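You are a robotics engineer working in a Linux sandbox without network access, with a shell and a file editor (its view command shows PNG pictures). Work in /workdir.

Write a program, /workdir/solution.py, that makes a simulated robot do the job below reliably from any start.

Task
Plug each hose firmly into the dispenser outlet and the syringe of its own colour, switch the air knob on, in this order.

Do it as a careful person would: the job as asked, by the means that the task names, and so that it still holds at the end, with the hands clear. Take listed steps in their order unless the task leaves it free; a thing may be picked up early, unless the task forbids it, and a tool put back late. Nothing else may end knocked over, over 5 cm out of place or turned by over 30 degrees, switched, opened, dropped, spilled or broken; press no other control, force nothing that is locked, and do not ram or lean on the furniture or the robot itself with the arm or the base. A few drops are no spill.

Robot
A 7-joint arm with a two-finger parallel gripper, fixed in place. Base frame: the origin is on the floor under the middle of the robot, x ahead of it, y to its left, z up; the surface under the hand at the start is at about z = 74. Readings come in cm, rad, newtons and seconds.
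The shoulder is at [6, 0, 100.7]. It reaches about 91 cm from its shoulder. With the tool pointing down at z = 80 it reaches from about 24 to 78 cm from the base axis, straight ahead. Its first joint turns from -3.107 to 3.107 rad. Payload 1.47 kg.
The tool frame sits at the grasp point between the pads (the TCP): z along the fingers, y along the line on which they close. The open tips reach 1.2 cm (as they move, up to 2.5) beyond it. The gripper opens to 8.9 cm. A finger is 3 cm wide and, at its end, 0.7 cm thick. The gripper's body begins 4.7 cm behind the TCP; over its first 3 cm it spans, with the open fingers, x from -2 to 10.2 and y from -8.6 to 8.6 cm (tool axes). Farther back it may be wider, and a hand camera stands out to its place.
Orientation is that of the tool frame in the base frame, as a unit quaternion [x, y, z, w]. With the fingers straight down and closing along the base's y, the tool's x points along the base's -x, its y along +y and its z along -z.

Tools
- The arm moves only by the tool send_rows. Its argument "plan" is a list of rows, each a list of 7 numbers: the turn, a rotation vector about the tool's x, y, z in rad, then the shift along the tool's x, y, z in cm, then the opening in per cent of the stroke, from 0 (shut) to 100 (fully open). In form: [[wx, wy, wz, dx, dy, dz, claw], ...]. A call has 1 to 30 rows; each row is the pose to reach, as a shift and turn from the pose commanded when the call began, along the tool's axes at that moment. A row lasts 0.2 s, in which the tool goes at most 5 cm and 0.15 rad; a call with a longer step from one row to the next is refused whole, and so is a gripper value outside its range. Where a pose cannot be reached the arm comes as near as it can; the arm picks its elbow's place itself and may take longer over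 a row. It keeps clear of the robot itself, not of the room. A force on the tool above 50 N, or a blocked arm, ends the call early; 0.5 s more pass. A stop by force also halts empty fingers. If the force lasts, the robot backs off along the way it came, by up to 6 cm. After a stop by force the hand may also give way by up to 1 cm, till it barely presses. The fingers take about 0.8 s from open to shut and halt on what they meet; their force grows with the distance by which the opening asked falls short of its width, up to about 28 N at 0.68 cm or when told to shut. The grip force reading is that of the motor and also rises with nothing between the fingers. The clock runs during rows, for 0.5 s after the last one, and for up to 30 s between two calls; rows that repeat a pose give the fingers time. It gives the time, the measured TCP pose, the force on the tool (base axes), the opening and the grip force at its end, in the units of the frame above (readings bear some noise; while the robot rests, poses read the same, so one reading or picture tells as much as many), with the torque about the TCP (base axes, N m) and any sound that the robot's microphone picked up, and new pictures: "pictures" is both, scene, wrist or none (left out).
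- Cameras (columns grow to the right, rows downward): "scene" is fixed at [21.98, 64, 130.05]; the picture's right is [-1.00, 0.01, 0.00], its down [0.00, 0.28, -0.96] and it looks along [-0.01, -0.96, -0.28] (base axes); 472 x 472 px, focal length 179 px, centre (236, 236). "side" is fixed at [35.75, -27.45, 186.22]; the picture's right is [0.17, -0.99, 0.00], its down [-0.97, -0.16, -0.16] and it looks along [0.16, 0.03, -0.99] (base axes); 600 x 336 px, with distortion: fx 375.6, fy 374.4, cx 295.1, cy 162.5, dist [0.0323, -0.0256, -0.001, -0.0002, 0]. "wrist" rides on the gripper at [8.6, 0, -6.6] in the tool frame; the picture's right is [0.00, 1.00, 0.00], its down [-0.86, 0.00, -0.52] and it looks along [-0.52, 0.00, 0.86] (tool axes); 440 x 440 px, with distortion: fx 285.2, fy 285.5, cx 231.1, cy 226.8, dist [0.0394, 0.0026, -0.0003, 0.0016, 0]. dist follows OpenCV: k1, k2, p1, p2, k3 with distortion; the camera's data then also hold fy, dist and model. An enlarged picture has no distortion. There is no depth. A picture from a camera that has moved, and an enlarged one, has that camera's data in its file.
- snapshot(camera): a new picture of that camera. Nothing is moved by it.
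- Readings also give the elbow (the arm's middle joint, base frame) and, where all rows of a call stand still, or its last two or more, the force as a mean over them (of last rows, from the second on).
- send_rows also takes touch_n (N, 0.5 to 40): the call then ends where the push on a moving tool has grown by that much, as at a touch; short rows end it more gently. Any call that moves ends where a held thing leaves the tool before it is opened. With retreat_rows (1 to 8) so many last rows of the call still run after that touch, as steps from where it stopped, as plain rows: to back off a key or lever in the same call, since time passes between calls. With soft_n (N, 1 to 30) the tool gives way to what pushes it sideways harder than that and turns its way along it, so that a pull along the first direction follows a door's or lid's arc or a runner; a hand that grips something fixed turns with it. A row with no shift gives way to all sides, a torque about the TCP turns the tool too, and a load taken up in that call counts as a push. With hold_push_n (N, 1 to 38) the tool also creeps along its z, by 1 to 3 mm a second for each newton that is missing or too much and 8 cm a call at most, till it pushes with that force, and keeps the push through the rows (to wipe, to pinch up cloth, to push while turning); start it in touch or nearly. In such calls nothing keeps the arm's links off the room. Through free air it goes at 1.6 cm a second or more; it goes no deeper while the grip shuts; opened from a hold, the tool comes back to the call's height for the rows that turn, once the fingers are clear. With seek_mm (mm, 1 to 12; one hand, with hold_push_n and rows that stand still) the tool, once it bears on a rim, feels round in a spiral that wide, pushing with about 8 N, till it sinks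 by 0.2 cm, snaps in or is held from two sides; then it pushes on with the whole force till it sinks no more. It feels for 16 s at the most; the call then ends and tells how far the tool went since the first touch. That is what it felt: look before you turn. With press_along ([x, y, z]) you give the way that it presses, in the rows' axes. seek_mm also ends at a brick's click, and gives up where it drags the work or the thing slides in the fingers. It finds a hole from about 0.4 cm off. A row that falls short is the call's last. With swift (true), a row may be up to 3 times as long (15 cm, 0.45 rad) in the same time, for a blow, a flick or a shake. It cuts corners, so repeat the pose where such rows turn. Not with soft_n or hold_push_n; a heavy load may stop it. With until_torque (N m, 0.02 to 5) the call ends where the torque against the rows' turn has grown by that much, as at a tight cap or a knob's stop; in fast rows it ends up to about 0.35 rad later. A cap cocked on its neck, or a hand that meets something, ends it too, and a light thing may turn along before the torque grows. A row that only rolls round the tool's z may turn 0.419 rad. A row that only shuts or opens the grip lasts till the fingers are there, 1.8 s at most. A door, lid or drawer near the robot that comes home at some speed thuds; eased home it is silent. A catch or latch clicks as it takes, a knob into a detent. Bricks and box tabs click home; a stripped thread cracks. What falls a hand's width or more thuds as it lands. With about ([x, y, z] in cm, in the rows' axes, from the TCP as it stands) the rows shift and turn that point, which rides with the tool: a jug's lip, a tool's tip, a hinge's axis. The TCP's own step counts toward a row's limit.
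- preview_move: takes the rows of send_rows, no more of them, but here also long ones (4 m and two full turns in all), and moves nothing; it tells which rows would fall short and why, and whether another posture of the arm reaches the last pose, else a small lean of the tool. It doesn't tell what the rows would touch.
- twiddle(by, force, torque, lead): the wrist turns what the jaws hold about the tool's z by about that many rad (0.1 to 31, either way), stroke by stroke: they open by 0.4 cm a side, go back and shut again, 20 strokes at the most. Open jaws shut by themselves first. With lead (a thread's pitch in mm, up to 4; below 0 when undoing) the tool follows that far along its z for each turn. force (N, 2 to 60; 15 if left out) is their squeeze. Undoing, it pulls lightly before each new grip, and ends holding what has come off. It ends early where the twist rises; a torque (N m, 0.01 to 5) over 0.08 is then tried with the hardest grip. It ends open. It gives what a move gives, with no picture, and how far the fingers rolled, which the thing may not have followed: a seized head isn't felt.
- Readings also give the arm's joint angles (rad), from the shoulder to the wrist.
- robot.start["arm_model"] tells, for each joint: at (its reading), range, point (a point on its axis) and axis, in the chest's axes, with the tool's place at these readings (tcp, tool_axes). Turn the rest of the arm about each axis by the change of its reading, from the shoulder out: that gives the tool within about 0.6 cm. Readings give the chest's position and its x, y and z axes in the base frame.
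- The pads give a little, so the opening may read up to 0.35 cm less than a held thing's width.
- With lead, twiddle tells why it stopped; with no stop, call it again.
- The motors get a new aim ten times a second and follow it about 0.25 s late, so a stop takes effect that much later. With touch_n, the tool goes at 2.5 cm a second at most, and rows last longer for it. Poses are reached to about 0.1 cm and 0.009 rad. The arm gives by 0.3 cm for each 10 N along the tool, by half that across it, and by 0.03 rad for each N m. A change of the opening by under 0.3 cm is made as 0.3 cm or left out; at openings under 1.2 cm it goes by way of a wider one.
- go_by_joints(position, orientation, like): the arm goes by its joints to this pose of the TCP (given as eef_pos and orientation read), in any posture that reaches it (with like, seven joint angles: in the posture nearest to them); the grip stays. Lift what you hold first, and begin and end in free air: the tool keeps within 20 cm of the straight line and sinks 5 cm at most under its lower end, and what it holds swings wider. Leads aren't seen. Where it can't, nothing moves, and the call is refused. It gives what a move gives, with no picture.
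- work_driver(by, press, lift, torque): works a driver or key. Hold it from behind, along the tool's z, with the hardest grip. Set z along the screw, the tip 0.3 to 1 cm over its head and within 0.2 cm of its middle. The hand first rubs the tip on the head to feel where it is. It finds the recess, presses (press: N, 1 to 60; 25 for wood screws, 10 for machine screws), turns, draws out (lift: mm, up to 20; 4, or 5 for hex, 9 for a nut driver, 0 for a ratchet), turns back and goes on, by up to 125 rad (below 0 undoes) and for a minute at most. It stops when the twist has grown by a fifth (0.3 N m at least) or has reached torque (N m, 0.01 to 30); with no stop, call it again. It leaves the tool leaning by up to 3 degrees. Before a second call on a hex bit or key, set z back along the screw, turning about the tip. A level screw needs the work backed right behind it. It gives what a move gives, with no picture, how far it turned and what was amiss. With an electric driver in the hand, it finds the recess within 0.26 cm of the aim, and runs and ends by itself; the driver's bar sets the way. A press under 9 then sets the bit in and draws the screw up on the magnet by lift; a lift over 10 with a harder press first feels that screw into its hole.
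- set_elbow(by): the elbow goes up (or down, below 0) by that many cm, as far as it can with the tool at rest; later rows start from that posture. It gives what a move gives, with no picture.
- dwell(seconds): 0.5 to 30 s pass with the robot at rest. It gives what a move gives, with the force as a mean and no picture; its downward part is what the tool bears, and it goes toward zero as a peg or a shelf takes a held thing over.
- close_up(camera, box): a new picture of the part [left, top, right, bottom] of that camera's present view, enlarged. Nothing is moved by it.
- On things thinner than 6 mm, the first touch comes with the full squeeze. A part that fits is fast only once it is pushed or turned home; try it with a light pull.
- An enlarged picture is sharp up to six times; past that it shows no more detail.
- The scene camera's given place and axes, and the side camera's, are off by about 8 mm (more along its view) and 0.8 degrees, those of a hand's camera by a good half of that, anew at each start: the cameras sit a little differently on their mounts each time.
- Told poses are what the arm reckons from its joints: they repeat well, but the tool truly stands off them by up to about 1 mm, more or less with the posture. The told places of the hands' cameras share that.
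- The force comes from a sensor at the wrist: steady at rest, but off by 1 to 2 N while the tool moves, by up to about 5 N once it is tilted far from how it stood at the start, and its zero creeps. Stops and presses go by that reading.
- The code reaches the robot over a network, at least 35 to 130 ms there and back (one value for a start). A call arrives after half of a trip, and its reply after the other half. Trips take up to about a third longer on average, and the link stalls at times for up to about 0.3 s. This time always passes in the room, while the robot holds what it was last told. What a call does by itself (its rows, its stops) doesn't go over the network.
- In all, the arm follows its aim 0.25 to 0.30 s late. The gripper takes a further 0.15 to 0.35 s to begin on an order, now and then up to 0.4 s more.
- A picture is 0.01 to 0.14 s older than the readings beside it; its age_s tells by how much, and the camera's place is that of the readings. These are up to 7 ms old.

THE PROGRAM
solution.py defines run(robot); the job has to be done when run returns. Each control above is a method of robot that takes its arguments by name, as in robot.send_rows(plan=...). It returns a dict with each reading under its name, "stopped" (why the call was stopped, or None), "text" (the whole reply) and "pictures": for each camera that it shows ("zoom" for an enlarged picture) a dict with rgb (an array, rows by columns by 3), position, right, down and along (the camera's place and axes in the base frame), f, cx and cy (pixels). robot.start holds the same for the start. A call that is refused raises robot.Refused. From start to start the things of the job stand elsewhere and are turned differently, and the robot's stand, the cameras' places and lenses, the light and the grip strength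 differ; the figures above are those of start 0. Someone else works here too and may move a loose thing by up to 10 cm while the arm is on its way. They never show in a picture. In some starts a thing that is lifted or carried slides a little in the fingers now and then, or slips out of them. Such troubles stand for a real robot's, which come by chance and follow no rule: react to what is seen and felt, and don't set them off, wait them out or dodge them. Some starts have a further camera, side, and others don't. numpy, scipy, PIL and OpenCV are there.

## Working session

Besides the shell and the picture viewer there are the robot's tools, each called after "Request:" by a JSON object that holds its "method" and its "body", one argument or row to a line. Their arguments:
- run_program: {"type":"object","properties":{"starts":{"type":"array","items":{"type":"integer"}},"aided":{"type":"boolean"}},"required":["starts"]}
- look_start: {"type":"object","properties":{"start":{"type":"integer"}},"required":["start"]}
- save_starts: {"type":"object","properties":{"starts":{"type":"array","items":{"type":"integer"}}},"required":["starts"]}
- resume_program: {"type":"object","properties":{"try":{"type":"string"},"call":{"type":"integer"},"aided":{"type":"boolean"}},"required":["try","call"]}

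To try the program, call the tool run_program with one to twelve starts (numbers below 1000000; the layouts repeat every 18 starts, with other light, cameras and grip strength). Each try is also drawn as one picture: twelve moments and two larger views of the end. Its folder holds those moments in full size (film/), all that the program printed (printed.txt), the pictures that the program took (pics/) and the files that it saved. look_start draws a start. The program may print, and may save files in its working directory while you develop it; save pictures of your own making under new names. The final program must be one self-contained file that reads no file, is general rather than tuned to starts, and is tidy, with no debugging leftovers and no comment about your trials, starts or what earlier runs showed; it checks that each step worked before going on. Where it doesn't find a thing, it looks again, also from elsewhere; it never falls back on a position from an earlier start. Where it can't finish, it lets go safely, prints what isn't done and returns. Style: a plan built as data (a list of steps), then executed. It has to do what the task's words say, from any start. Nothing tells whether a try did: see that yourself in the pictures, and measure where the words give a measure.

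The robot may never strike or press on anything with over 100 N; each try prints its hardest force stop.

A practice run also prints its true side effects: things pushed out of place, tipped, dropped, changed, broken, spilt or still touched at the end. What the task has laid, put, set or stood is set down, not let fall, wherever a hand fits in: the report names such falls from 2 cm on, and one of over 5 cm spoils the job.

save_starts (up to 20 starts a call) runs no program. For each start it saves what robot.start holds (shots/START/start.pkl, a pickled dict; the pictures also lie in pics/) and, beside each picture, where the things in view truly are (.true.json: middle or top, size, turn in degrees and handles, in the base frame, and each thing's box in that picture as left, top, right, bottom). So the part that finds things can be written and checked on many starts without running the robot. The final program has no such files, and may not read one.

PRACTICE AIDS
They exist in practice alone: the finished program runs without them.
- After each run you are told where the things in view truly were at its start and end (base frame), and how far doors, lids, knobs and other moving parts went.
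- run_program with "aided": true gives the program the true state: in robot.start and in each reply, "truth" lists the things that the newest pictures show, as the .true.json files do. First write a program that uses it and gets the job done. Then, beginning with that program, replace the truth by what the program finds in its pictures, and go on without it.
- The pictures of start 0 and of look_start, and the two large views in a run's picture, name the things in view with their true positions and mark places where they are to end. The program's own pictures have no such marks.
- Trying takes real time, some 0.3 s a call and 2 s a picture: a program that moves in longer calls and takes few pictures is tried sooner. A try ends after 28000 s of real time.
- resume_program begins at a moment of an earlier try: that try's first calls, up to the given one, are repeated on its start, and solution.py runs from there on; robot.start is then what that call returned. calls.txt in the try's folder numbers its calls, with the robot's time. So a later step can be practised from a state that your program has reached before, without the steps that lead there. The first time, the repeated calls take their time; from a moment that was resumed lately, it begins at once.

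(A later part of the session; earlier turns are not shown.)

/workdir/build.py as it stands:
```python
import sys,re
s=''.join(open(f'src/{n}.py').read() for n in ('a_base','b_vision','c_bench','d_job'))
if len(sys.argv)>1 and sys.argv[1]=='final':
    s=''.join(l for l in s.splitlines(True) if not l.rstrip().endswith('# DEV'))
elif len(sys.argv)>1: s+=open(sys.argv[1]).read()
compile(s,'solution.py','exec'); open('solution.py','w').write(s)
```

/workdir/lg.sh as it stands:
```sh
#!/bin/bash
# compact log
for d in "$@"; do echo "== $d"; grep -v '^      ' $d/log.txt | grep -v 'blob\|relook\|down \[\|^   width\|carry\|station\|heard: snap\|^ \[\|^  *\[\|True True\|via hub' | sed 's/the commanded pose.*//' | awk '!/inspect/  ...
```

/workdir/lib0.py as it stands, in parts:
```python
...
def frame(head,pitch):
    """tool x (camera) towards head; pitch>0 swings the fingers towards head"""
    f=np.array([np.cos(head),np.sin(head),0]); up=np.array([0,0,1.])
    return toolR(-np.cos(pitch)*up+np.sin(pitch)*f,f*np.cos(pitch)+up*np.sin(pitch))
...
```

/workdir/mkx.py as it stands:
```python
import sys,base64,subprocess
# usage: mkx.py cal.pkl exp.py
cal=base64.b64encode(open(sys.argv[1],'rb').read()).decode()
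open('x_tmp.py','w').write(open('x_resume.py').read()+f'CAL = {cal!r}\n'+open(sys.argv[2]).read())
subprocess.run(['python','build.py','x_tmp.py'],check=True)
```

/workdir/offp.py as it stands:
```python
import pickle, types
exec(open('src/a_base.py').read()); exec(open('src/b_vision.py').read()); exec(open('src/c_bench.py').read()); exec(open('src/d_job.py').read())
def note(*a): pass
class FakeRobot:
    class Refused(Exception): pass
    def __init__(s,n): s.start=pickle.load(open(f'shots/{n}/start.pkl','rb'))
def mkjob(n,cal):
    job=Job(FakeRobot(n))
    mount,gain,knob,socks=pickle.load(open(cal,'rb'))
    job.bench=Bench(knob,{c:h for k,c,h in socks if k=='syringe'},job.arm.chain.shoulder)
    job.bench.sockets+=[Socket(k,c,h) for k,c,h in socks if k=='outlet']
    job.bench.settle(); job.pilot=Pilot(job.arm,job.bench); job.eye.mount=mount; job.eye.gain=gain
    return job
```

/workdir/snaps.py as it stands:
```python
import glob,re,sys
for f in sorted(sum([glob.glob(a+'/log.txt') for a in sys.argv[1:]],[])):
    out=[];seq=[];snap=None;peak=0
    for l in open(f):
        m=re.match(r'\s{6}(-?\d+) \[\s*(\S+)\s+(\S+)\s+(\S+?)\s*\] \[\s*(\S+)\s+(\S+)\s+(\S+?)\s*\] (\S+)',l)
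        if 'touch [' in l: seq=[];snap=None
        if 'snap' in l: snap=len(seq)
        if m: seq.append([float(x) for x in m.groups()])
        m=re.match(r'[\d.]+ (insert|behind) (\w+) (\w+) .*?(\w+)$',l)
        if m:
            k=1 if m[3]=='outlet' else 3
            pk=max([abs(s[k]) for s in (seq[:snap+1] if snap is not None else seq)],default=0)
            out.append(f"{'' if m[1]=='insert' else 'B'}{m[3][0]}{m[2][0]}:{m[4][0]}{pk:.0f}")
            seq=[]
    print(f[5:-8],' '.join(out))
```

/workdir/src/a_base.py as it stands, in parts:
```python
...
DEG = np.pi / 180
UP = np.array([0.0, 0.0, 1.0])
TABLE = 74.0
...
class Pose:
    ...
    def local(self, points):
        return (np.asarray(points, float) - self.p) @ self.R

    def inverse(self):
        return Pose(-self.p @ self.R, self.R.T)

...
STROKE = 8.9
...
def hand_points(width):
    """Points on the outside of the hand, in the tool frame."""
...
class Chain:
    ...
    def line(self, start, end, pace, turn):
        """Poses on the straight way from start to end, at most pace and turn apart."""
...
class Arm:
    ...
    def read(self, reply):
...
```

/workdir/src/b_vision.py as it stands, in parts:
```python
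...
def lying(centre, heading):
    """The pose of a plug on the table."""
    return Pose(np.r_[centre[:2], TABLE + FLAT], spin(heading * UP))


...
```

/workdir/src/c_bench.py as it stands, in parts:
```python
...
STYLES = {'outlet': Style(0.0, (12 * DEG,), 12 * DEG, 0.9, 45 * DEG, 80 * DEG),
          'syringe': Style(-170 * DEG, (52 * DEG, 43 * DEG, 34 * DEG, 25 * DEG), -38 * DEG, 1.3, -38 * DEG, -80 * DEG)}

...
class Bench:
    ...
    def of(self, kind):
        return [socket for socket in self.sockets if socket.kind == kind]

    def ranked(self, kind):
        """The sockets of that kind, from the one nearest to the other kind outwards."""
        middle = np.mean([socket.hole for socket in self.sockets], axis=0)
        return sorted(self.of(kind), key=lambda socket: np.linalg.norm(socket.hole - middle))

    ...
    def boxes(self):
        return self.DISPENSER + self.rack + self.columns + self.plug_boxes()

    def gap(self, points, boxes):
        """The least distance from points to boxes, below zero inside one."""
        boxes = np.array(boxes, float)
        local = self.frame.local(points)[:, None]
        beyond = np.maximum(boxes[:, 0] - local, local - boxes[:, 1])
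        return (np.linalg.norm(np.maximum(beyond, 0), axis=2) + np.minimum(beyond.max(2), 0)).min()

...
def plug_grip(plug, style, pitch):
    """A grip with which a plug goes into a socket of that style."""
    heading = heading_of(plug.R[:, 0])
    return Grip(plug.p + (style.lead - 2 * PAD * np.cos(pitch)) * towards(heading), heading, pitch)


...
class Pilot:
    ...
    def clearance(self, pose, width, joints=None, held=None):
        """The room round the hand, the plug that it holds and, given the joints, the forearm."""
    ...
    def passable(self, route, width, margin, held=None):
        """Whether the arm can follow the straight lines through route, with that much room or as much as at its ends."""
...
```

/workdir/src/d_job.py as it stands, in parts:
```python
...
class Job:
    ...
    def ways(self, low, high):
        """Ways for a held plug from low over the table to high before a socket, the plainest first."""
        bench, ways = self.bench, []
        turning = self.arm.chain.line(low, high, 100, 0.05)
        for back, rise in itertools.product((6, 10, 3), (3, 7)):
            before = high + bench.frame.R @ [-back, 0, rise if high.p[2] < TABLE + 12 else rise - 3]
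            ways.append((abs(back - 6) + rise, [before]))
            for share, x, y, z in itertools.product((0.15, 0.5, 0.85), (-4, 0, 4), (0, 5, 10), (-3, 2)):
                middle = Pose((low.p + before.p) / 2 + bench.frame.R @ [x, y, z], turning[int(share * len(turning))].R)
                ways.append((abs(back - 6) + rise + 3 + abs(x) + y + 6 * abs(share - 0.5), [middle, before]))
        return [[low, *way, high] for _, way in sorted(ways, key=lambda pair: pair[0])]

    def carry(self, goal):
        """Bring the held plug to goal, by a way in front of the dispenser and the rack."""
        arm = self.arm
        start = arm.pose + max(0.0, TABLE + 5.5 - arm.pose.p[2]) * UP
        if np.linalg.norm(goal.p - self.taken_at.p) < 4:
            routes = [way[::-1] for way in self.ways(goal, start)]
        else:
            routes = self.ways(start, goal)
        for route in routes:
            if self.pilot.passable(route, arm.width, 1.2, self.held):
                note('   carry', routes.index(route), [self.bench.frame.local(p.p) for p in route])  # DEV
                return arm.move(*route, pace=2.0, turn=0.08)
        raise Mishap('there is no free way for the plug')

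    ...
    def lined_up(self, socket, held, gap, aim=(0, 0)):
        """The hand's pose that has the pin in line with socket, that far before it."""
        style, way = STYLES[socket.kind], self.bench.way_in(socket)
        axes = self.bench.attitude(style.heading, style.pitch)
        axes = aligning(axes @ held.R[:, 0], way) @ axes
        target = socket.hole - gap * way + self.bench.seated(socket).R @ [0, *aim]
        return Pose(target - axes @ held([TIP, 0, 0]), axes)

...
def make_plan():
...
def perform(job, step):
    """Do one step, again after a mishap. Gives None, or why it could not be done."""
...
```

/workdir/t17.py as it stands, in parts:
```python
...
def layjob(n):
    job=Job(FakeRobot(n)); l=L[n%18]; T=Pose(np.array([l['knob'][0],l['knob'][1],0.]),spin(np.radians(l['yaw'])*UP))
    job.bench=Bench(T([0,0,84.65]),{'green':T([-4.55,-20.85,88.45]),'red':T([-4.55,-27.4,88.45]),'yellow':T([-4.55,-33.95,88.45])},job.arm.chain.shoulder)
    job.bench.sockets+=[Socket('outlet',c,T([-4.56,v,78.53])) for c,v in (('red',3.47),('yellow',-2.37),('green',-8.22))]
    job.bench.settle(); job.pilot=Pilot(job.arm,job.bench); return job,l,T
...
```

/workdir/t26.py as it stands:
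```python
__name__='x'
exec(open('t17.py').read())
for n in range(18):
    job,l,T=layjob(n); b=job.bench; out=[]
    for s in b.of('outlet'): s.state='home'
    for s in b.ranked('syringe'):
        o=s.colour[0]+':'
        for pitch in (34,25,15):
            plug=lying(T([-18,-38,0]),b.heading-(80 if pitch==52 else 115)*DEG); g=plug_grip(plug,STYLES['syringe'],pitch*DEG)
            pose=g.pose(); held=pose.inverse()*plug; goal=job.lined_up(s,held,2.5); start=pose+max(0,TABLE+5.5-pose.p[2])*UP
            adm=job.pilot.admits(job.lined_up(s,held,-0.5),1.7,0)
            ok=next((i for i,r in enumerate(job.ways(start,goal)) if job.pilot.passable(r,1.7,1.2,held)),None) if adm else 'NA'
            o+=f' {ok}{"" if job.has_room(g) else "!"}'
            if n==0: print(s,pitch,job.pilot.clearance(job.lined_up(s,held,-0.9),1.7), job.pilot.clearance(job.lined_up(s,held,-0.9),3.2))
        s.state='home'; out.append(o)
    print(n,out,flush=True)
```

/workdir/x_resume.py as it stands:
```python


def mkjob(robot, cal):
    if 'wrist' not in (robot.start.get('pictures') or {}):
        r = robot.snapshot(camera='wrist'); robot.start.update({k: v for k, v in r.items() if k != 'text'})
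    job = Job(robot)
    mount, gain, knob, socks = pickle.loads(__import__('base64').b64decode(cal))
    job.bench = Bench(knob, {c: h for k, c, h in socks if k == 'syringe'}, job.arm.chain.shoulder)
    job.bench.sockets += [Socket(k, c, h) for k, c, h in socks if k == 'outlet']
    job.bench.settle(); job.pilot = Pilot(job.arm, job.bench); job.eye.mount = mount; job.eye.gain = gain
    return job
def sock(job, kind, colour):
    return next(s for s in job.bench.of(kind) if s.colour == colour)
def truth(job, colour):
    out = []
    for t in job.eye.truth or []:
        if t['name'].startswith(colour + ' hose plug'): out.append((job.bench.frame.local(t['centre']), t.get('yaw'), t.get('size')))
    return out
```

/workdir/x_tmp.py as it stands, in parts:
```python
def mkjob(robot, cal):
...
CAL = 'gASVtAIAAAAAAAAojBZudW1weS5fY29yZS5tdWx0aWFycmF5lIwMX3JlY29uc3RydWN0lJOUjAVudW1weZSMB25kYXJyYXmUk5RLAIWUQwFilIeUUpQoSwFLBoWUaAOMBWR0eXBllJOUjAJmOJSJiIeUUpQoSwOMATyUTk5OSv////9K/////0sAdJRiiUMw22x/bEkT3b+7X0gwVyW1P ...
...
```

```bash
cd /workdir && sed -i 's/itertools.product((0.15, 0.5, 0.85), (-4, 0, 4), (0, 5, 10), (-3, 2))/itertools.product((0.15, 0.5, 0.85), (-8, -4, 0, 4), (0, 5, 10), (-3, 2))/' src/d_job.py && sed -i 's/range(18)/(0,1,2,5,11,13)/; s/(34,25,15)/(52,34,25)/' t26.py && time python t26.py 2>&1 | tail -6; cat > t35.py <<'E'
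__name__='x'
exec(open('t17.py').read())
job,l,T=layjob(13); b=job.bench
for s in b.of('outlet')+b.ranked('syringe')[:2]: s.state='home'
s=b.ranked('syringe')[2]
plug=lying(T([-18,-38,0]),b.heading-115*DEG); g=plug_grip(plug,STYLES['syringe'],25*DEG)
pose=g.pose(); held=pose.inverse()*plug; goal=job.lined_up(s,held,2.5); start=pose+max(0,TABLE+5.5-pose.p[2])*UP
r=job.ways(start,goal)[0]
for a,c in zip(r,r[1:]):
    print([round(float(job.pilot.clearance(p,1.7,None,held)),1) for p in job.pilot.chain.line(a,c,2,0.15)])
print(job.pilot.clearance(start,1.7,None,held))
E
python t35.py
```

```text
0 ['g: 0 0 0', 'r: 0 0 6', 'y: 21 21 None']
1 ['g: 0 0 0', 'r: 0 0 6', 'y: 21 21 None']
2 ['g: 0 0 0', 'r: 0 0 6', 'y: 21 21 None']
5 ['g: 0 0 0', 'r: 0 0 6', 'y: 21 21 None']
11 ['g: 0 0 0', 'r: 0 0 6', 'y: 21 21 None']
13 ['g: 0 0 0', 'r: 0 0 6', 'y: 21 21 None']
[3.1, 1.3, -0.1, -1.0, -1.5, -1.7, -1.7, -2.0, -1.8, -1.7, -1.5, -0.9, 0.7]
[0.7, 0.7, 0.7, 0.7]
3.2777891712055505
real	1m32.857s
user	1m32.847s
sys	0m0.090s
```

```bash
cd /workdir && python - <<'E'
s=open('src/d_job.py').read()
s=s.replace('''        for route in routes:
            if self.pilot.passable(route, arm.width, 1.2, self.held):
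''','''        for margin, route in itertools.product((1.2, 0.5), routes):
            if self.pilot.passable(route, arm.width, margin, self.held):
''')
open('src/d_job.py','w').write(s)
E
sed -i 's/passable(r,1.7,1.2,held)/passable(r,1.7,0.5,held)/; s/(52,34,25)/(25,)/' t26.py; python t26.py | tail -6; python build.py; awk '$2>535 && $2<546' runs/023_start49/calls.txt | cut -c1-80; awk '$2>484 && $2<493' runs/023_start49/calls.txt | cut -c1-80
```

```text
0 ['g: 0', 'r: 0', 'y: None']
1 ['g: 0', 'r: 0', 'y: None']
2 ['g: 0', 'r: 0', 'y: None']
5 ['g: 0', 'r: 0', 'y: None']
11 ['g: 0', 'r: 0', 'y: None']
13 ['g: 0', 'r: 0', 'y: None']
332 535.3 s send_rows
333 536.8 s send_rows
334 538.0 s send_rows
335 540.5 s send_rows
336 543.6 s go_by_joints
298 485.2 s go_by_joints
299 485.3 s close_up
300 488.1 s go_by_joints
301 488.2 s close_up
302 490.2 s go_by_joints
303 492.1 s send_rows
304 492.1 s close_up
305 492.6 s close_up
```

```bash
cd /workdir && cat >> t35.py <<'E'
best=[]
for r in job.ways(start,goal):
    ps=[p for a,c in zip(r,r[1:]) for p in job.pilot.chain.line(a,c,2,0.15)]
    best.append((min(job.pilot.clearance(p,1.7,None,held) for p in ps),r,ps))
best.sort(key=lambda t:-t[0])
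m,r,ps=best[0]
print([b.frame.local(p.p).round(1).tolist() for p in r],[round(float(job.pilot.clearance(p,1.7,None,held)),1) for p in ps])
h=goal(hand_points(1.7))
for box in b.boxes(): 
    g_=b.gap(h,[box])
    if g_<2: print(box,g_)
E
python t35.py
```

```text
[3.1, 1.3, -0.1, -1.0, -1.5, -1.7, -1.7, -2.0, -1.8, -1.7, -1.5, -0.9, 0.7]
[0.7, 0.7, 0.7, 0.7]
3.2777891712055505
[[-17.5, -37.0, 79.5], [-15.1, -30.7, 85.9], [-12.8, -34.3, 98.3], [-6.8, -34.3, 94.3]] [3.3, 2.8, 2.2, 2.0, 2.1, 2.6, 3.0, 2.0, 1.3, 0.9, 0.7, 0.9, 1.1, 1.5, 1.1, 0.8, 0.7, 0.7]
```

```bash
cd /workdir && sed -i 's/(52 \* DEG, 43 \* DEG, 34 \* DEG, 25 \* DEG)/(52 * DEG, 43 * DEG, 34 * DEG)/' src/c_bench.py && cat > e1.py <<'E'
def run(robot):
    job = mkjob(robot, CAL); arm = job.arm; arm.opening = 100 * arm.width / STROKE
    for s in job.bench.of('outlet') + job.bench.ranked('syringe')[:1]: s.state = 'home'
    for step in make_plan()[9:]:
        r = perform(job, step)
        if r: print(step.aim, r)
E
awk '$2>474 && $2<483' runs/023_start49/calls.txt | cut -c1-80; python mkx.py runs/023_start49/cal.pkl e1.py
```

```text
293 474.7 s send_rows
294 476.2 s send_rows
295 478.6 s send_rows
296 481.4 s go_by_joints
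297 481.5 s close_up
```

Request:
{"method": "resume_program", "body": {
  "try": "023_start49",
  "call": 295
}}

```text
start 49: the program ran to its end; ended at 707 s after 139 calls; force stops 0; side effects: none; picture: runs/029_start49/film.png
truly, at the start (base frame, cm): yellow hose middle [49.8, 14.4, 74.4]; yellow hose plug middle [29.0, 26.5, 74.7], turned 59.0 degrees; yellow hose plug middle [70.5, 2.0, 74.7], turned -125.0 degrees; green hose middle [38.1, 29.6, 74.5]; green hose plug middle [24.8, 49.5, 74.7], turned 35.0 degrees; green hose plug middle [52.0, 9.8, 74.7], turned -149.0 degrees; red hose middle [46.3, 20.5, 74.3]; red hose plug middle [31.8, 39.9, 74.7], turned 37.0 degrees; red hose plug middle [60.6, 1.0, 74.7], turned -144.0 degrees; air knob middle [46.5, 44.9, 84.2], turned to 0.0 degrees (shut 0.0, open 90.0)
truly, at the end (base frame, cm): yellow hose middle [51.9, 24.4, 83.6]; yellow hose plug middle [44.0, 39.0, 78.5], turned -43.0 degrees; yellow hose plug middle [67.1, 17.7, 89.7], turned 111.0 degrees; green hose middle [48.8, 26.3, 82.4]; green hose plug middle [48.1, 34.9, 78.5], turned -44.0 degrees; green hose plug middle [58.0, 26.9, 89.7], turned 88.0 degrees; red hose middle [49.0, 29.7, 83.3]; red hose plug middle [39.9, 43.1, 78.5], turned -41.0 degrees; red hose plug middle [62.6, 22.3, 89.7], turned 85.0 degrees; air knob middle [46.5, 44.9, 84.2], turned to 90.0 degrees (shut 0.0, open 90.0)
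truly, parts that move: air knob turns from 0 (shut) to 90 (open) degrees: 0 at the start, 0 to 90 on the way, 90 at the end
```

```bash
cd /workdir && ./lg.sh runs/029_start49; grep inspect runs/029_start49/log.txt | cut -c1-120; grep gap runs/029_start49/log.txt
```

```text
== runs/029_start49
492.1 free red syringe [-19.68 -39.76  74.79] -84 True [(np.True_, True), (np.True_, True), (np.True_, True)]
   crossings yellow red [-14.09 -42.54  74.76] [-18.34 -23.55  74.45] [26.29 21.48] []
   shift [-14.09 -42.54  74.76] -69 12 1.732 0.1 [-9.68  2.95  0.  ] 6
533.4 free red syringe [-19.72 -39.76  74.8 ] -85 True [(np.True_, True), (np.True_, True), (np.True_, True)]
577.7 insert red syringe (0, 0) home
598.6 free yellow syringe [-23.63 -39.63  74.76] -80 True [(np.True_, True), (np.True_, True), (np.True_, True)]
644.5 insert yellow syringe (0, 0) home
   left -0.09308070369618145
   inspect [ 0.02  0.06 -0.  ] [ 0.   -0.03 -0.01] 0.993 1.68 tip [0.02 0.06 0.  ]
   inspect [-0.    0.09 -0.  ] [ 0.   -0.05  0.01] 0.99 1.68 tip [-0.    0.09  0.  ]
   inspect [-0.01  0.06 -0.  ] [ 0.   -0.07 -0.01] 0.992 1.68 tip [-0.01  0.06  0.  ]
   inspect [-0.02 -0.11 -0.  ] [-0.   -0.03 -0.02] 0.977 1.64 tip [-0.02 -0.11  0.  ]
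   gap red syringe [ 0.1  -0.01  0.06] 0.99
   gap yellow syringe [ 0.06  0.05 -0.01] 0.99
   gap green syringe [0.08 0.01 0.  ] 1.0
   gap red outlet [-0.01 -0.06  0.01] 1.0
   gap yellow outlet [ 0.04 -0.01 -0.  ] 1.0
   gap green outlet [ 0.04  0.01 -0.01] 1.0
```

```bash
cd /workdir && python build.py && rm -rf src_v3 && cp -r src src_v3 && tail -5 solution.py
```

```text
            if step.vital:
                undone += [later.aim for later in plan[index + 1:]]
                break
    if not job.air_on:
        print('Not done:', *undone, sep='\n  ')
```

Request:
{"method": "run_program", "body": {
  "starts": [26,28,30,32,33,34,35,25]
}}

```text
start 26: the program ran to its end; ended at 1036 s after 586 calls; force stops 0; side effects: none; picture: runs/030_start26/film.png
truly, at the start (base frame, cm): yellow hose middle [56.6, 10.7, 74.3]; yellow hose plug middle [44.8, 31.7, 74.7], turned 33.0 degrees; yellow hose plug middle [70.9, -9.1, 74.7], turned -147.0 degrees; green hose middle [47.3, 12.1, 74.3]; green hose plug middle [30.4, 29.4, 74.7], turned 44.0 degrees; green hose plug middle [64.3, -5.1, 74.7], turned -136.0 degrees; red hose middle [47.2, 24.1, 74.3]; red hose plug middle [31.3, 42.4, 74.7], turned 41.0 degrees; red hose plug middle [63.1, 5.9, 74.7], turned -139.0 degrees; air knob middle [53.5, 37.8, 84.2], turned to 0.0 degrees (shut 0.0, open 90.0)
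truly, at the end (base frame, cm): yellow hose middle [59.4, 17.3, 82.8]; yellow hose plug middle [51.1, 31.9, 78.5], turned -45.0 degrees; yellow hose plug middle [74.2, 10.6, 89.7], turned 117.0 degrees; green hose middle [55.5, 18.2, 81.8]; green hose plug middle [55.1, 27.9, 78.5], turned -44.0 degrees; green hose plug middle [65.0, 19.8, 89.7], turned 92.0 degrees; red hose middle [56.5, 22.0, 83.1]; red hose plug middle [47.0, 36.0, 78.5], turned -42.0 degrees; red hose plug middle [69.6, 15.3, 89.7], turned 87.0 degrees; air knob middle [53.5, 37.8, 84.2], turned to 90.0 degrees (shut 0.0, open 90.0)
truly, parts that move: air knob turns from 0 (shut) to 90 (open) degrees: 0 at the start, 0 to 90 on the way, 90 at the end

start 28: the program ran to its end; ended at 847 s after 516 calls; force stops 0; side effects: none; picture: runs/030_start28/film.png
truly, at the start (base frame, cm): yellow hose middle [28.4, -13.4, 74.3]; yellow hose plug middle [28.1, 10.8, 74.8], turned -9.0 degrees; yellow hose plug middle [29.9, -37.6, 74.7], turned -178.0 degrees; green hose middle [31.1, 1.2, 74.3]; green hose plug middle [28.6, 25.3, 74.7], turned 2.0 degrees; green hose plug middle [34.0, -22.7, 74.7], turned -174.0 degrees; red hose middle [36.6, -0.1, 74.3]; red hose plug middle [33.9, 23.9, 74.7], turned 6.0 degrees; red hose plug middle [39.2, -24.2, 74.7], turned -174.0 degrees; air knob middle [54.6, 8.9, 84.2], turned to 0.0 degrees (shut 0.0, open 90.0)
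truly, at the end (base frame, cm): yellow hose middle [44.3, -9.3, 84.1]; yellow hose plug middle [48.7, 6.5, 78.5], turned -89.0 degrees; yellow hose plug middle [50.0, -25.0, 89.7], turned 40.0 degrees; green hose middle [42.4, -6.4, 81.5]; green hose plug middle [48.7, 0.7, 78.5], turned -89.0 degrees; green hose plug middle [50.0, -12.0, 89.7], turned 41.0 degrees; red hose middle [45.4, -3.4, 83.3]; red hose plug middle [48.7, 12.3, 78.5], turned -89.0 degrees; red hose plug middle [50.0, -18.5, 89.8], turned 41.0 degrees; air knob middle [54.6, 8.9, 84.2], turned to 90.0 degrees (shut 0.0, open 90.0)
truly, parts that move: air knob turns from 0 (shut) to 90 (open) degrees: 0 at the start, 0 to 90 on the way, 90 at the end

start 30: the program ran to its end; ended at 586 s after 361 calls; force stops 0; side effects: none; picture: runs/030_start30/film.png
truly, at the start (base frame, cm): yellow hose middle [32.2, 25.5, 74.3]; yellow hose plug middle [14.8, 42.4, 74.7], turned 46.0 degrees; yellow hose plug middle [49.6, 8.7, 74.7], turned -134.0 degrees; green hose middle [33.6, 36.5, 74.3]; green hose plug middle [15.1, 52.1, 74.7], turned 50.0 degrees; green hose plug middle [52.0, 20.6, 74.7], turned -133.0 degrees; red hose middle [43.2, 35.3, 74.3]; red hose plug middle [28.8, 54.8, 74.7], turned 37.0 degrees; red hose plug middle [58.3, 16.1, 74.7], turned -144.0 degrees; air knob middle [39.4, 52.0, 84.2], turned to 0.0 degrees (shut 0.0, open 90.0)
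truly, at the end (base frame, cm): yellow hose middle [45.5, 32.1, 83.5]; yellow hose plug middle [36.9, 46.1, 78.5], turned -45.0 degrees; yellow hose plug middle [60.1, 24.7, 89.7], turned 86.0 degrees; green hose middle [41.7, 33.6, 81.3]; green hose plug middle [41.0, 42.0, 78.5], turned -44.0 degrees; green hose plug middle [50.9, 33.9, 89.7], turned 87.0 degrees; red hose middle [42.3, 36.2, 83.1]; red hose plug middle [32.8, 50.2, 78.5], turned -44.0 degrees; red hose plug middle [55.5, 29.4, 89.7], turned 88.0 degrees; air knob middle [39.4, 52.0, 84.2], turned to 90.0 degrees (shut 0.0, open 90.0)
truly, parts that move: air knob turns from 0 (shut) to 90 (open) degrees: 0 at the start, 0 to 90 on the way, 90 at the end

start 32: the program ran to its end; ended at 566 s after 342 calls; force stops 0; side effects: none; picture: runs/030_start32/film.png
truly, at the start (base frame, cm): yellow hose middle [36.3, 14.2, 74.4]; yellow hose plug middle [19.0, 30.9, 74.7], turned 49.0 degrees; yellow hose plug middle [53.3, -3.0, 74.7], turned -135.0 degrees; green hose middle [31.9, 20.9, 74.3]; green hose plug middle [13.1, 35.8, 74.7], turned 51.0 degrees; green hose plug middle [50.8, 6.0, 74.7], turned -131.0 degrees; red hose middle [47.6, 13.5, 74.3]; red hose plug middle [34.8, 34.0, 74.7], turned 32.0 degrees; red hose plug middle [60.5, -7.0, 74.7], turned -148.0 degrees; air knob middle [46.5, 37.8, 84.2], turned to 0.0 degrees (shut 0.0, open 90.0)
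truly, at the end (base frame, cm): yellow hose middle [52.5, 18.1, 83.8]; yellow hose plug middle [44.0, 32.0, 78.5], turned -44.0 degrees; yellow hose plug middle [67.2, 10.6, 89.7], turned 86.0 degrees; green hose middle [49.1, 18.2, 81.3]; green hose plug middle [48.1, 27.9, 78.5], turned -44.0 degrees; green hose plug middle [58.0, 19.8, 89.7], turned 86.0 degrees; red hose middle [48.9, 22.7, 83.2]; red hose plug middle [39.9, 36.1, 78.5], turned -45.0 degrees; red hose plug middle [62.6, 15.2, 89.7], turned 86.0 degrees; air knob middle [46.5, 37.8, 84.2], turned to 90.0 degrees (shut 0.0, open 90.0)
truly, parts that move: air knob turns from 0 (shut) to 90 (open) degrees: 0 at the start, 0 to 90 on the way, 90 at the end

start 33: the program ran to its end; ended at 2030 s after 1229 calls; force stops 0; side effects: none; picture: runs/030_start33/film.png
truly, at the start (base frame, cm): yellow hose middle [31.6, 15.8, 74.3]; yellow hose plug middle [14.4, 32.8, 74.7], turned 45.0 degrees; yellow hose plug middle [48.8, -1.2, 74.7], turned -135.0 degrees; green hose middle [42.0, 24.5, 74.4]; green hose plug middle [30.9, 45.4, 74.7], turned 35.0 degrees; green hose plug middle [53.8, 4.1, 74.7], turned -144.0 degrees; red hose middle [48.2, 20.8, 74.3]; red hose plug middle [29.9, 36.0, 74.7], turned 48.0 degrees; red hose plug middle [67.0, 6.1, 74.7], turned -131.0 degrees; air knob middle [39.4, 44.9, 84.2], turned to 0.0 degrees (shut 0.0, open 90.0); wide blue bangle middle [7.3, 57.3, 74.7], turned 169.0 degrees; wide pink bangle middle [13.4, 63.5, 75.0], turned 152.0 degrees; green bangle middle [1.1, 51.2, 74.4], turned -172.0 degrees; white bangle middle [1.1, 63.6, 74.4], turned 158.0 degrees; white bangle middle [19.6, 69.6, 74.4], turned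 173.0 degrees; yellow bangle middle [-5.1, 57.4, 74.4], turned 157.0 degrees
truly, at the end (base frame, cm): yellow hose middle [45.0, 24.4, 83.2]; yellow hose plug middle [36.9, 39.0, 78.5], turned -43.0 degrees; yellow hose plug middle [60.1, 17.7, 89.7], turned 86.0 degrees; green hose middle [41.3, 26.4, 80.8]; green hose plug middle [41.0, 35.0, 78.5], turned -45.0 degrees; green hose plug middle [50.9, 26.9, 89.7], turned 89.0 degrees; red hose middle [42.1, 26.9, 79.8]; red hose plug middle [32.8, 43.1, 78.5], turned -42.0 degrees; red hose plug middle [53.6, 17.6, 75.6], turned -17.0 degrees; air knob middle [39.4, 44.9, 84.2], turned to 0.0 degrees (shut 0.0, open 90.0)
truly, parts that move: air knob turns from 0 (shut) to 90 (open) degrees: 0 at the start, 0 to 0 on the way, 0 at the end
Not done:
  plug the second syringe (the red plug could not be laid free)
  check all plugs (the red hose cannot be reached)
  switch the air on (the air stays off, for no plug is home in the red syringe)

start 34: the program ran to its end; ended at 539 s after 353 calls; force stops 0; side effects: none; picture: runs/030_start34/film.png
truly, at the start (base frame, cm): yellow hose middle [48.0, 7.9, 74.3]; yellow hose plug middle [32.0, 26.0, 74.7], turned 42.0 degrees; yellow hose plug middle [64.1, -10.2, 74.7], turned -138.0 degrees; green hose middle [56.3, 8.7, 74.3]; green hose plug middle [41.1, 27.5, 74.7], turned 42.0 degrees; green hose plug middle [73.3, -8.8, 74.7], turned -138.0 degrees; red hose middle [45.2, 22.3, 74.3]; red hose plug middle [27.3, 38.5, 74.7], turned 48.0 degrees; red hose plug middle [63.1, 6.0, 74.7], turned -132.0 degrees; air knob middle [53.5, 37.8, 84.2], turned to 0.0 degrees (shut 0.0, open 90.0)
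truly, at the end (base frame, cm): yellow hose middle [59.8, 17.4, 84.0]; yellow hose plug middle [51.1, 31.9, 78.5], turned -44.0 degrees; yellow hose plug middle [74.2, 10.7, 89.7], turned 88.0 degrees; green hose middle [57.1, 18.6, 81.8]; green hose plug middle [55.1, 27.9, 78.4], turned -33.0 degrees; green hose plug middle [65.0, 19.8, 89.7], turned 86.0 degrees; red hose middle [55.1, 22.0, 83.4]; red hose plug middle [47.0, 36.0, 78.5], turned -43.0 degrees; red hose plug middle [69.7, 15.2, 89.8], turned 85.0 degrees; air knob middle [53.5, 37.8, 84.2], turned to 90.0 degrees (shut 0.0, open 90.0)
truly, parts that move: air knob turns from 0 (shut) to 90 (open) degrees: 0 at the start, 0 to 90 on the way, 90 at the end

start 35: the program ran to its end; ended at 643 s after 398 calls; force stops 0; side effects: none; picture: runs/030_start35/film.png
truly, at the start (base frame, cm): yellow hose middle [28.6, 29.3, 74.3]; yellow hose plug middle [13.6, 48.3, 74.7], turned 38.0 degrees; yellow hose plug middle [43.6, 10.2, 74.7], turned -142.0 degrees; green hose middle [48.7, 30.5, 74.5]; green hose plug middle [31.7, 47.7, 74.7], turned 48.0 degrees; green hose plug middle [67.7, 15.3, 74.7], turned -132.0 degrees; red hose middle [42.6, 32.2, 74.3]; red hose plug middle [24.4, 48.2, 74.7], turned 49.0 degrees; red hose plug middle [60.8, 16.2, 74.7], turned -131.0 degrees; air knob middle [42.9, 48.4, 84.2], turned to 0.0 degrees (shut 0.0, open 90.0)
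truly, at the end (base frame, cm): yellow hose middle [48.9, 28.7, 84.0]; yellow hose plug middle [40.4, 42.6, 78.5], turned -45.0 degrees; yellow hose plug middle [63.6, 21.2, 89.7], turned 85.0 degrees; green hose middle [44.9, 28.7, 81.4]; green hose plug middle [44.6, 38.5, 78.5], turned -44.0 degrees; green hose plug middle [54.4, 30.4, 89.7], turned 86.0 degrees; red hose middle [46.3, 33.4, 84.3]; red hose plug middle [36.4, 46.7, 78.5], turned -43.0 degrees; red hose plug middle [59.0, 25.8, 89.7], turned 88.0 degrees; air knob middle [42.9, 48.4, 84.2], turned to 90.0 degrees (shut 0.0, open 90.0)
truly, parts that move: air knob turns from 0 (shut) to 90 (open) degrees: 0 at the start, 0 to 90 on the way, 90 at the end

start 25: the program ran to its end; ended at 729 s after 443 calls; force stops 0; side effects: none; picture: runs/030_start25/film.png
truly, at the start (base frame, cm): yellow hose middle [24.3, 40.9, 74.3]; yellow hose plug middle [0.1, 41.2, 74.7], turned 89.0 degrees; yellow hose plug middle [48.5, 40.7, 74.7], turned -91.0 degrees; green hose middle [36.0, 56.2, 74.3]; green hose plug middle [11.7, 55.5, 74.7], turned 95.0 degrees; green hose plug middle [59.9, 60.1, 74.7], turned -85.0 degrees; red hose middle [29.3, 60.1, 74.8]; red hose plug middle [4.2, 57.3, 74.7], turned 100.0 degrees; red hose plug middle [51.9, 65.8, 74.7], turned -79.0 degrees; air knob middle [11.1, 64.6, 84.2], turned to 0.0 degrees (shut 0.0, open 90.0)
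truly, at the end (base frame, cm): yellow hose middle [29.5, 54.6, 83.9]; yellow hose plug middle [13.5, 58.7, 78.5], turned 1.0 degrees; yellow hose plug middle [45.0, 60.0, 89.7], turned 129.0 degrees; green hose middle [29.2, 54.1, 81.2]; green hose plug middle [19.3, 58.7, 78.5], turned 1.0 degrees; green hose plug middle [32.0, 60.0, 89.7], turned 129.0 degrees; red hose middle [22.8, 54.3, 81.9]; red hose plug middle [7.7, 58.7, 78.5], turned 1.0 degrees; red hose plug middle [38.5, 59.9, 89.7], turned 100.0 degrees; air knob middle [11.1, 64.6, 84.2], turned to 90.0 degrees (shut 0.0, open 90.0)
truly, parts that move: air knob turns from 0 (shut) to 90 (open) degrees: 0 at the start, 0 to 90 on the way, 90 at the end
```

```bash
cd /workdir && ./lg.sh runs/030_start33 | sed 's/np\.True_/T/g; s/np\.False_/F/g; s/True/T/g; s/False/F/g' | head -110
```

```text
== runs/030_start33
holes 44.924958536189436 [39.36 44.92 84.5 ] 
84.2 free green syringe [-18.73 -39.11  74.8 ] -98 T F
84.2 free red syringe [ -7.97 -47.05  74.77] -86 F F
   shift [ -8.02 -46.35  74.77] -86 12 1.732 0.1 [-13.98   7.51   0.  ] 6
142.9 free red syringe [-23.49 -42.46  74.81] -118 T F
142.9 free yellow syringe [-25.95 -39.37  74.74] -89 T F
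145.9 free green outlet [-5.6   6.89 74.81] 76 T [(T, F)]
   shift [-9.41 -5.88 74.23] 52 40 0.45 0.1 [-11.19  -3.83   0.  ] 6
178.6 free green outlet [-11.72   0.99  74.79] 44 T [(F, T)]
   shift [-11.72   0.99  74.79] 44 12 1.732 0.1 [-4.9   6.28  0.  ] 6
206.6 free green outlet [-16.2    7.06  74.79] 81 T [(T, T)]
250.9 insert green outlet (0, 0) home
259.5 free yellow outlet [-26.27   9.12  74.75] 91 T [(T, T)]
302.3 insert yellow outlet (0, 0) home
310.9 free red outlet [-14.37   1.11  74.78] 85 T [(T, F)]
   shift [-14.37   1.11  74.78] 85 12 1.732 0.1 [-1.65  2.99  0.  ] 6
337.7 free red outlet [-16.23   4.01  74.77] 83 T [(T, T)]
379.9 insert red outlet (0, 0) home
389.1 free green syringe [-18.08 -34.1   74.79] -80 T [(T, T), (T, T), (T, T)]
432.5 insert green syringe (0, 0) home
453.3 free red syringe [-16.44 -27.65  74.75] -139 T [(T, F), (T, F), (T, F)]
   shift [-16.44 -27.65  74.75] -139 0 1.732 0.1 [-4.16 -5.77  0.  ] 6
491.7 free red syringe [-20.37 -31.51  74.76] -124 T [(T, F), (T, F), (T, T)]
528.8 insert red syringe (0, 0) rim
546.6 insert red syringe (0, 0) rim
564.5 insert red syringe (0, 0.25) rim
583.6 insert red syringe (0, -0.25) rim
601.6 insert red syringe (0.25, 0) rim
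619.5 insert red syringe (-0.25, 0) rim
637.5 insert red syringe (0, 0.45) rim
656.8 insert red syringe (0, -0.45) rim
658.9 MISHAP the pin does not find the hole
684.8 free red syringe [-17.38 -29.37  74.74] 168 T [(T, F), (T, F), (T, F)]
   shift [-17.38 -29.37  74.74] 168 0 1.732 0.1 [-4.72 -4.05  0.  ] 6
725.0 free red syringe [-16.66 -28.99  74.75] 170 T [(T, F), (T, F), (T, F)]
   shift [-16.66 -28.99  74.75] 170 0 1.732 0.1 [-5.44 -4.43  0.  ] 6
765.6 free red syringe [-17.5  -29.54  74.75] 174 T [(T, F), (T, F), (T, F)]
   shift [-17.5  -29.54  74.75] 174 0 1.732 0.1 [-4.6  -3.88  0.  ] 6
805.6 free red syringe [-18.24 -29.94  74.74] -180 T [(T, F), (T, F), (T, F)]
   shift [-18.24 -29.94  74.74] -180 0 1.732 0.1 [-3.86 -3.49  0.  ] 6
845.2 free red syringe [-19.4  -29.99  74.74] -171 T [(T, F), (T, F), (T, F)]
   shift [-19.4  -29.99  74.74] -171 0 1.732 0.1 [-2.7  -3.43  0.  ] 6
883.8 free red syringe [-19.87 -30.63  74.75] -160 T [(T, F), (T, F), (T, F)]
   shift [-19.87 -30.63  74.75] -160 0 1.732 0.1 [-2.23 -2.8   0.  ] 6
922.0 free red syringe [-20.24 -30.94  74.75] -152 T [(T, F), (T, F), (T, F)]
   shift [-20.24 -30.94  74.75] -152 0 1.732 0.1 [-0.36 -2.49  0.  ] 6
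960.0 free red syringe [-20.23 -32.05  74.75] -140 T [(T, F), (T, F), (T, F)]
   shift [-20.23 -32.05  74.75] -140 0 1.732 0.1 [-0.37 -2.88  0.  ] 6
997.9 free red syringe [-20.01 -32.62  74.75] -130 T [(T, F), (T, F), (T, F)]
   shift [-20.01 -32.62  74.75] -130 0 1.732 0.1 [ 3.91 -3.81  0.  ] 6
1035.1 free red syringe [-15.8  -34.65  74.75] -117 T [(T, F), (T, F), (T, F)]
   shift [-15.8  -34.65  74.75] -117 0 1.732 0.1 [-4.8 -0.   0. ] 6
1057.1 FAILED plug the second syringe the red plug could not be laid free
1073.7 free yellow syringe [-25.96 -39.36  74.75] -89 T [(T, T), (T, T), (T, T)]
   crossings red yellow [-20.3  -32.67  74.75] [-11.99 -12.09  74.45] [] [24.26 26.53]
1118.5 insert yellow syringe (0, 0) home
   gap red syringe [ 1.41  0.06 -0.04] 0.0
   gap red syringe [0.39 0.36 0.19] 0.0
   gap red syringe [ 1.09  0.05 -0.04] 0.0
1170.5 free red syringe [-20.25 -32.65  74.75] -127 T [(T, F), (T, F), (T, F)]
   shift [-20.25 -32.65  74.75] -127 0 1.732 0.1 [-3.35 -0.77  0.  ] 6
1207.3 free red syringe [-23.23 -31.12  74.74] -130 T [(T, F), (T, F), (T, T)]
   inspect [-0.32  0.02  0.  ] [-0.01 -0.14  0.02] 0.954 1.67 tip [-0.32  0.02  0.01]
   inspect [-0.01  0.01  0.  ] [-0.   -0.12  0.02] 0.947 1.67 tip [-0.01  0.01  0.01]
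1244.5 insert red syringe (0, 0) rim
   inspect [-0.02 -0.    0.  ] [-0.   -0.13  0.02] 0.949 1.67 tip [-0.02 -0.    0.01]
1262.2 insert red syringe (0, 0) rim
   inspect [-0.02 -0.01  0.  ] [-0.   -0.13  0.02] 0.95 1.67 tip [-0.02 -0.    0.01]
1280.0 insert red syringe (0, 0.25) rim
   inspect [-0.03 -0.01  0.  ] [-0.   -0.13  0.02] 0.952 1.67 tip [-0.03 -0.01  0.01]
1299.1 insert red syringe (0, -0.25) rim
   inspect [-0.05 -0.01  0.  ] [-0.   -0.13  0.02] 0.95 1.67 tip [-0.05 -0.01  0.01]
1317.2 insert red syringe (0.25, 0) rim
   inspect [-0.05 -0.01  0.  ] [-0.   -0.13  0.02] 0.949 1.67 tip [-0.05 -0.01  0.01]
1336.5 insert red syringe (-0.25, 0) rim
   inspect [-0.06 -0.01  0.  ] [ 0.   -0.13  0.02] 0.95 1.67 tip [-0.06 -0.01  0.01]
1354.3 insert red syringe (0, 0.45) rim
   inspect [-0.06 -0.01  0.  ] [-0.   -0.13  0.02] 0.95 1.67 tip [-0.06 -0.01  0.01]
1374.6 insert red syringe (0, -0.45) rim
1376.6 MISHAP the pin does not find the hole
1402.5 free red syringe [-21.41 -29.4   74.71] 171 T [(T, F), (T, F), (T, F)]
   shift [-21.41 -29.4   74.71] 171 0 1.732 0.1 [-3.69 -2.53  0.  ] 6
1441.7 free red syringe [-21.96 -29.41  74.73] -179 T [(T, F), (T, F), (T, F)]
   shift [-21.96 -29.41  74.73] -179 0 1.732 0.1 [-3.14 -2.51  0.  ] 6
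1480.7 free red syringe [-22.64 -29.87  74.71] -162 T [(T, F), (T, F), (T, F)]
   shift [-22.64 -29.87  74.71] -162 0 1.732 0.1 [-0.96 -3.55  0.  ] 6
1519.2 free red syringe [-22.31 -31.54  74.75] -143 T [(T, F), (T, F), (T, F)]
   shift [-22.31 -31.54  74.75] -143 0 1.732 0.1 [-2.79 -0.39  0.  ] 6
1557.4 free red syringe [-24.5  -30.07  74.74] -134 T [(T, F), (T, F), (T, T)]
   inspect [-0.3   0.01  0.  ] [-0.01 -0.14  0.02] 0.953 1.71 tip [-0.3   0.02  0.01]
   inspect [-0.01  0.    0.  ] [-0.   -0.13  0.02] 0.949 1.71 tip [-0.01  0.    0.01]
1594.2 insert red syringe (0, 0) rim
   inspect [-0.02 -0.01  0.  ] [-0.   -0.14  0.01] 0.947 1.67 tip [-0.02 -0.01  0.01]
1611.9 insert red syringe (0, 0) rim
   inspect [-0.03 -0.01  0.  ] [-0.   -0.13  0.01] 0.947 1.67 tip [-0.03 -0.01  0.01]
1629.6 insert red syringe (0, 0.25) rim
   inspect [-0.03 -0.01  0.  ] [-0.   -0.13  0.02] 0.95 1.67 tip [-0.03 -0.01  0.01]
1649.8 insert red syringe (0, -0.25) rim
   inspect [-0.09 -0.02  0.  ] [-0.   -0.13  0.01] 0.946 1.67 tip [-0.09 -0.02  0.01]
1651.8 MISHAP the plug has slid too far in the fingers
1678.3 free red syringe [-21.82 -28.78  74.7 ] 161 T [(T, F), (T, F), (T, F)]
   shift [-21.82 -28.78  74.7 ] 161 0 1.732 0.1 [-3.28 -3.15  0.  ] 6
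1717.7 free red syringe [-20.52 -28.96  74.73] 163 T [(T, F), (T, F), (T, F)]
   shift [-20.52 -28.96  74.73] 163 0 1.732 0.1 [-4.58 -2.96  0.  ] 6
1756.4 free red syringe [-21.86 -29.55  74.73] -179 T [(T, F), (T, F), (T, F)]
   shift [-21.86 -29.55  74.73] -179 0 1.732 0.1 [-3.24 -2.38  0.  ] 6
1795.0 free red syringe [-22.49 -29.92  74.72] -163 T [(T, F), (T, F), (T, F)]
   shift [-22.49 -29.92  74.72] -163 0 1.732 0.1 [-1.11 -3.5   0.  ] 6
1833.4 free red syringe [-21.52 -31.07  74.74] -150 T [(T, F), (T, F), (T, F)]
```

```bash
cd /workdir && python snaps.py 'runs/030_*'; for n in 25 26 28 30 32 34 35; do ./lg.sh runs/030_start$n | grep -v ' free \|insert.*home\|holes\|crossings\|left\|behind.*home'; grep gap runs/030_start$n/log.txt | awk '{printf "%s%s%s ", substr($2,1,1), substr($3,1,1), ($4=="[" ? $5 : $4)}'; echo; done
```

```text
030_start25 og:h23 oy:h28 or:h21 sg:h17 sr:h25 sy:h17
030_start26 og:h23 oy:r4 oy:s28 Boy:h30 or:h24 sg:h16 sr:s26 Bsr:h27 sy:h25
030_start28 og:r13 og:s16 Bog:h29 oy:r15 oy:s16 Boy:h24 or:h20 sg:h20 sr:h21 sy:h21
030_start30 og:h20 oy:h30 or:h20 sg:h17 sr:s28 Bsr:h27 sy:h21
030_start32 og:h19 oy:h19 or:h30 sg:h28 sr:h20 sy:h16
030_start33 og:h30 oy:h23 or:h24 sg:h17 sr:r14 sr:r14 sr:r14 sr:r14 sr:r14 sr:r13 sr:r14 sr:r14 sy:h21 sr:r14 sr:r15 sr:r14 sr:r18 sr:r15 sr:r14 sr:r14 sr:r18 sr:r14 sr:r15 sr:r14 sr:r18 sr:r12 sr:r14 sr:r14 sr:s17 Bsr:s26
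030_start34 og:h25 oy:h24 or:h27 sg:s27 Bsg:h21 sr:h18 sy:s29 Bsy:h27
030_start35 og:h26 oy:h15 or:h19 sg:h24 sr:s30 Bsr:h20 sy:h17
== runs/030_start25
84.6 FAILED bring the plug for the first syringe to the front the green hose cannot be reached
   shift [-7.58  8.04 74.8 ] -80 56 1.732 0.1 [-13.02   3.93   0.  ] 6
   shift [-11.19 -18.34  74.23] -72 25 0.45 0.1 [-9.41  3.94  0.  ] 6
   shift [-9.75 -0.84 74.8 ] -65 40 1.732 0.1 [-3.2   0.04  0.  ] 6
   shift [ -4.19 -48.85  74.82] -63 25 1.732 0.1 [-7.42 -0.    0.  ] 6
   shift [-10.05 -29.32  74.77] -52 52 1.732 0.1 [-14.58  -2.38   0.  ] 6
   shift [-23.57 -37.49  74.74] -85 12 1.732 0.1 [ 1.55 -2.45  0.  ] 6
   shift [-25.85 -34.11  74.74] -100 12 1.732 0.1 [ 6.83 -0.01  0.  ] 6
rs[-0.02 ys[-0.08 gs[-0. ro0.01 yo0.01 go0.07 
== runs/030_start26
173.9 insert yellow outlet (0, 0) rim
175.9 MISHAP the plug has slipped out
   shift [-21.01 -20.62  74.22] 113 0 0.45 0.1 [-0.   -3.12  0.  ] 6
   shift [-15.11 -12.1   74.23] -147 12 0.45 0.1 [-5.49 -3.04  0.  ] 6
   shift [-13.67  -8.56  74.74] -145 0 1.732 0.51 [-3.93  4.5   0.  ] 6
   mishap Mishap('the fingers came down on something')
   shift [-13.69  -8.27  74.76] -149 0 1.732 0.51 [-6.91  3.    0.  ] 6
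   mishap Mishap('the fingers came down on something')
   shift [-13.18  -7.87  74.75] -151 12 1.732 0.51 [-5.26  2.52  0.  ] 6
   mishap Mishap('the fingers came down on something')
   shift [-13.14  -7.85  74.75] -150 12 1.732 0.51 [-5.31  2.55  0.  ] 6
   mishap Mishap('the fingers came down on something')
   shift [-16.73 -10.67  74.22] -134 12 0.45 0.1 [-6.87  4.5   0.  ] 6
   shift [-19.93  -2.99  74.74] 51 12 1.732 0.1 [-1.1  4.7  0. ] 6
488.6 insert yellow outlet (0, 0) stiff
   inspect [ 0.24  0.03 -0.  ] [-0.   -0.02 -0.04] 0.884 1.47 tip [ 0.24  0.03 -0.  ]
547.4 MISHAP the plug has slid too far in the fingers
   shift [-15.67 -29.64  74.74] -86 0 1.732 0.1 [ 1.07 -5.27  0.  ] 6
880.5 insert red syringe (0, 0) stiff
rs[0.07 ys0.15 gs[0.15 ro0.05 yo0.02 go0.03 
== runs/030_start28
116.0 insert green outlet (0, 0) rim
   inspect [ 0.22  0.07 -0.  ] [-0.   -0.02 -0.04] 0.914 1.48 tip [ 0.22  0.07 -0.  ]
137.1 insert green outlet (0, 0) stiff
   ferrule 0.81
   shift [-27.09   1.52  74.73] 77 0 1.732 0.1 [3.32 0.   0.  ] 6
242.5 insert yellow outlet (0, 0) rim
   inspect [ 0.2  0.1 -0. ] [-0.   -0.01 -0.03] 0.933 1.48 tip [ 0.2  0.1 -0. ]
263.6 insert yellow outlet (0, 0) stiff
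   ferrule 0.81
   refused Refused('it found no way there; nothing moved')
361.4 MISHAP the arm fell short
   refused Refused('it found no way there; nothing moved')
375.7 MISHAP the arm fell short
   refused Refused('it found no way there; nothing moved')
391.0 MISHAP the arm fell short
   refused Refused('it found no way there; nothing moved')
407.0 MISHAP the arm fell short
   shift [-19.15 -37.11  74.78] -70 12 1.732 0.1 [-0.27 -3.04  0.  ] 6
   refused Refused('it found no way there; nothing moved')
452.9 MISHAP the arm fell short
   refused Refused('it found no way there; nothing moved')
466.4 MISHAP the arm fell short
   refused Refused('it found no way there; nothing moved')
482.3 MISHAP the arm fell short
   refused Refused('it found no way there; nothing moved')
498.4 MISHAP the arm fell short
   refused Refused('it found no way there; nothing moved')
643.5 MISHAP the arm fell short
   refused Refused('it found no way there; nothing moved')
668.9 MISHAP the arm fell short
   refused Refused('it found no way there; nothing moved')
693.9 MISHAP the arm fell short
   refused Refused('it found no way there; nothing moved')
719.8 MISHAP the arm fell short
rs[-0.01 ys[0.05 gs0.06 ro[0.07 yo0.04 go[-0.05 
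== runs/030_start30
   shift [-5.42 10.26 74.78] 98 0 1.732 0.1 [-6.49  1.5   0.  ] 6
   shift [-13.43 -34.43  74.75] -67 0 1.732 0.51 [-4.47 -1.5   0.  ] 6
   shift [-11.75 -38.9   74.75] -85 0 1.732 0.1 [-3.16  1.5   0.  ] 6
435.4 insert red syringe (0, 0) stiff
rs0.02 ys[0.09 gs[-0.03 ro0.06 yo[0. go[-0.05 
== runs/030_start32
rs[0.09 ys[0.07 gs[0.03 ro0.03 yo0.05 go0.01 
== runs/030_start34
   inspect [ 0.   -0.05 -0.  ] [-0.   -0.06  0.04] 0.949 1.67 tip [ 0.   -0.05  0.  ]
   inspect [-0.01 -0.05 -0.  ] [-0.   -0.05  0.04] 0.955 1.67 tip [-0.01 -0.05  0.  ]
   inspect [-0.   -0.04 -0.  ] [ 0.   -0.06  0.06] 0.951 1.67 tip [-0.   -0.04  0.  ]
297.0 insert green syringe (0, 0) stiff
   ferrule 0.36
   ferrule 0.85
   inspect [-0.  0. -0.] [0.   0.2  0.04] 0.947 1.73 tip [-0.    0.   -0.01]
450.5 insert yellow syringe (0, 0) stiff
rs[0.03 ys0.19 gs0.01 ro[0.12 yo0.1 go0.03 
== runs/030_start35
   shift [-10.76  -9.71  74.22] 61 12 0.45 0.1 [-9.84  3.95  0.  ] 6
   shift [-11.02   9.22  74.77] 58 12 1.732 0.1 [-6.92 -1.37  0.  ] 6
   shift [-16.39 -27.82  74.22] 112 0 0.45 0.1 [-4.21  2.99  0.  ] 6
   shift [-18.34 -28.1   74.22] 147 0 0.45 0.1 [-2.26  2.3   0.  ] 6
   shift [-12.79 -35.11  74.74] -72 0 1.732 0.1 [-12.31   3.     0.  ] 6
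497.7 insert red syringe (0, 0) stiff
   ferrule 0.3
   ferrule 0.84
rs0. ys[0.01 gs[0.06 ro[-0.01 yo0.02 go0.05 
```

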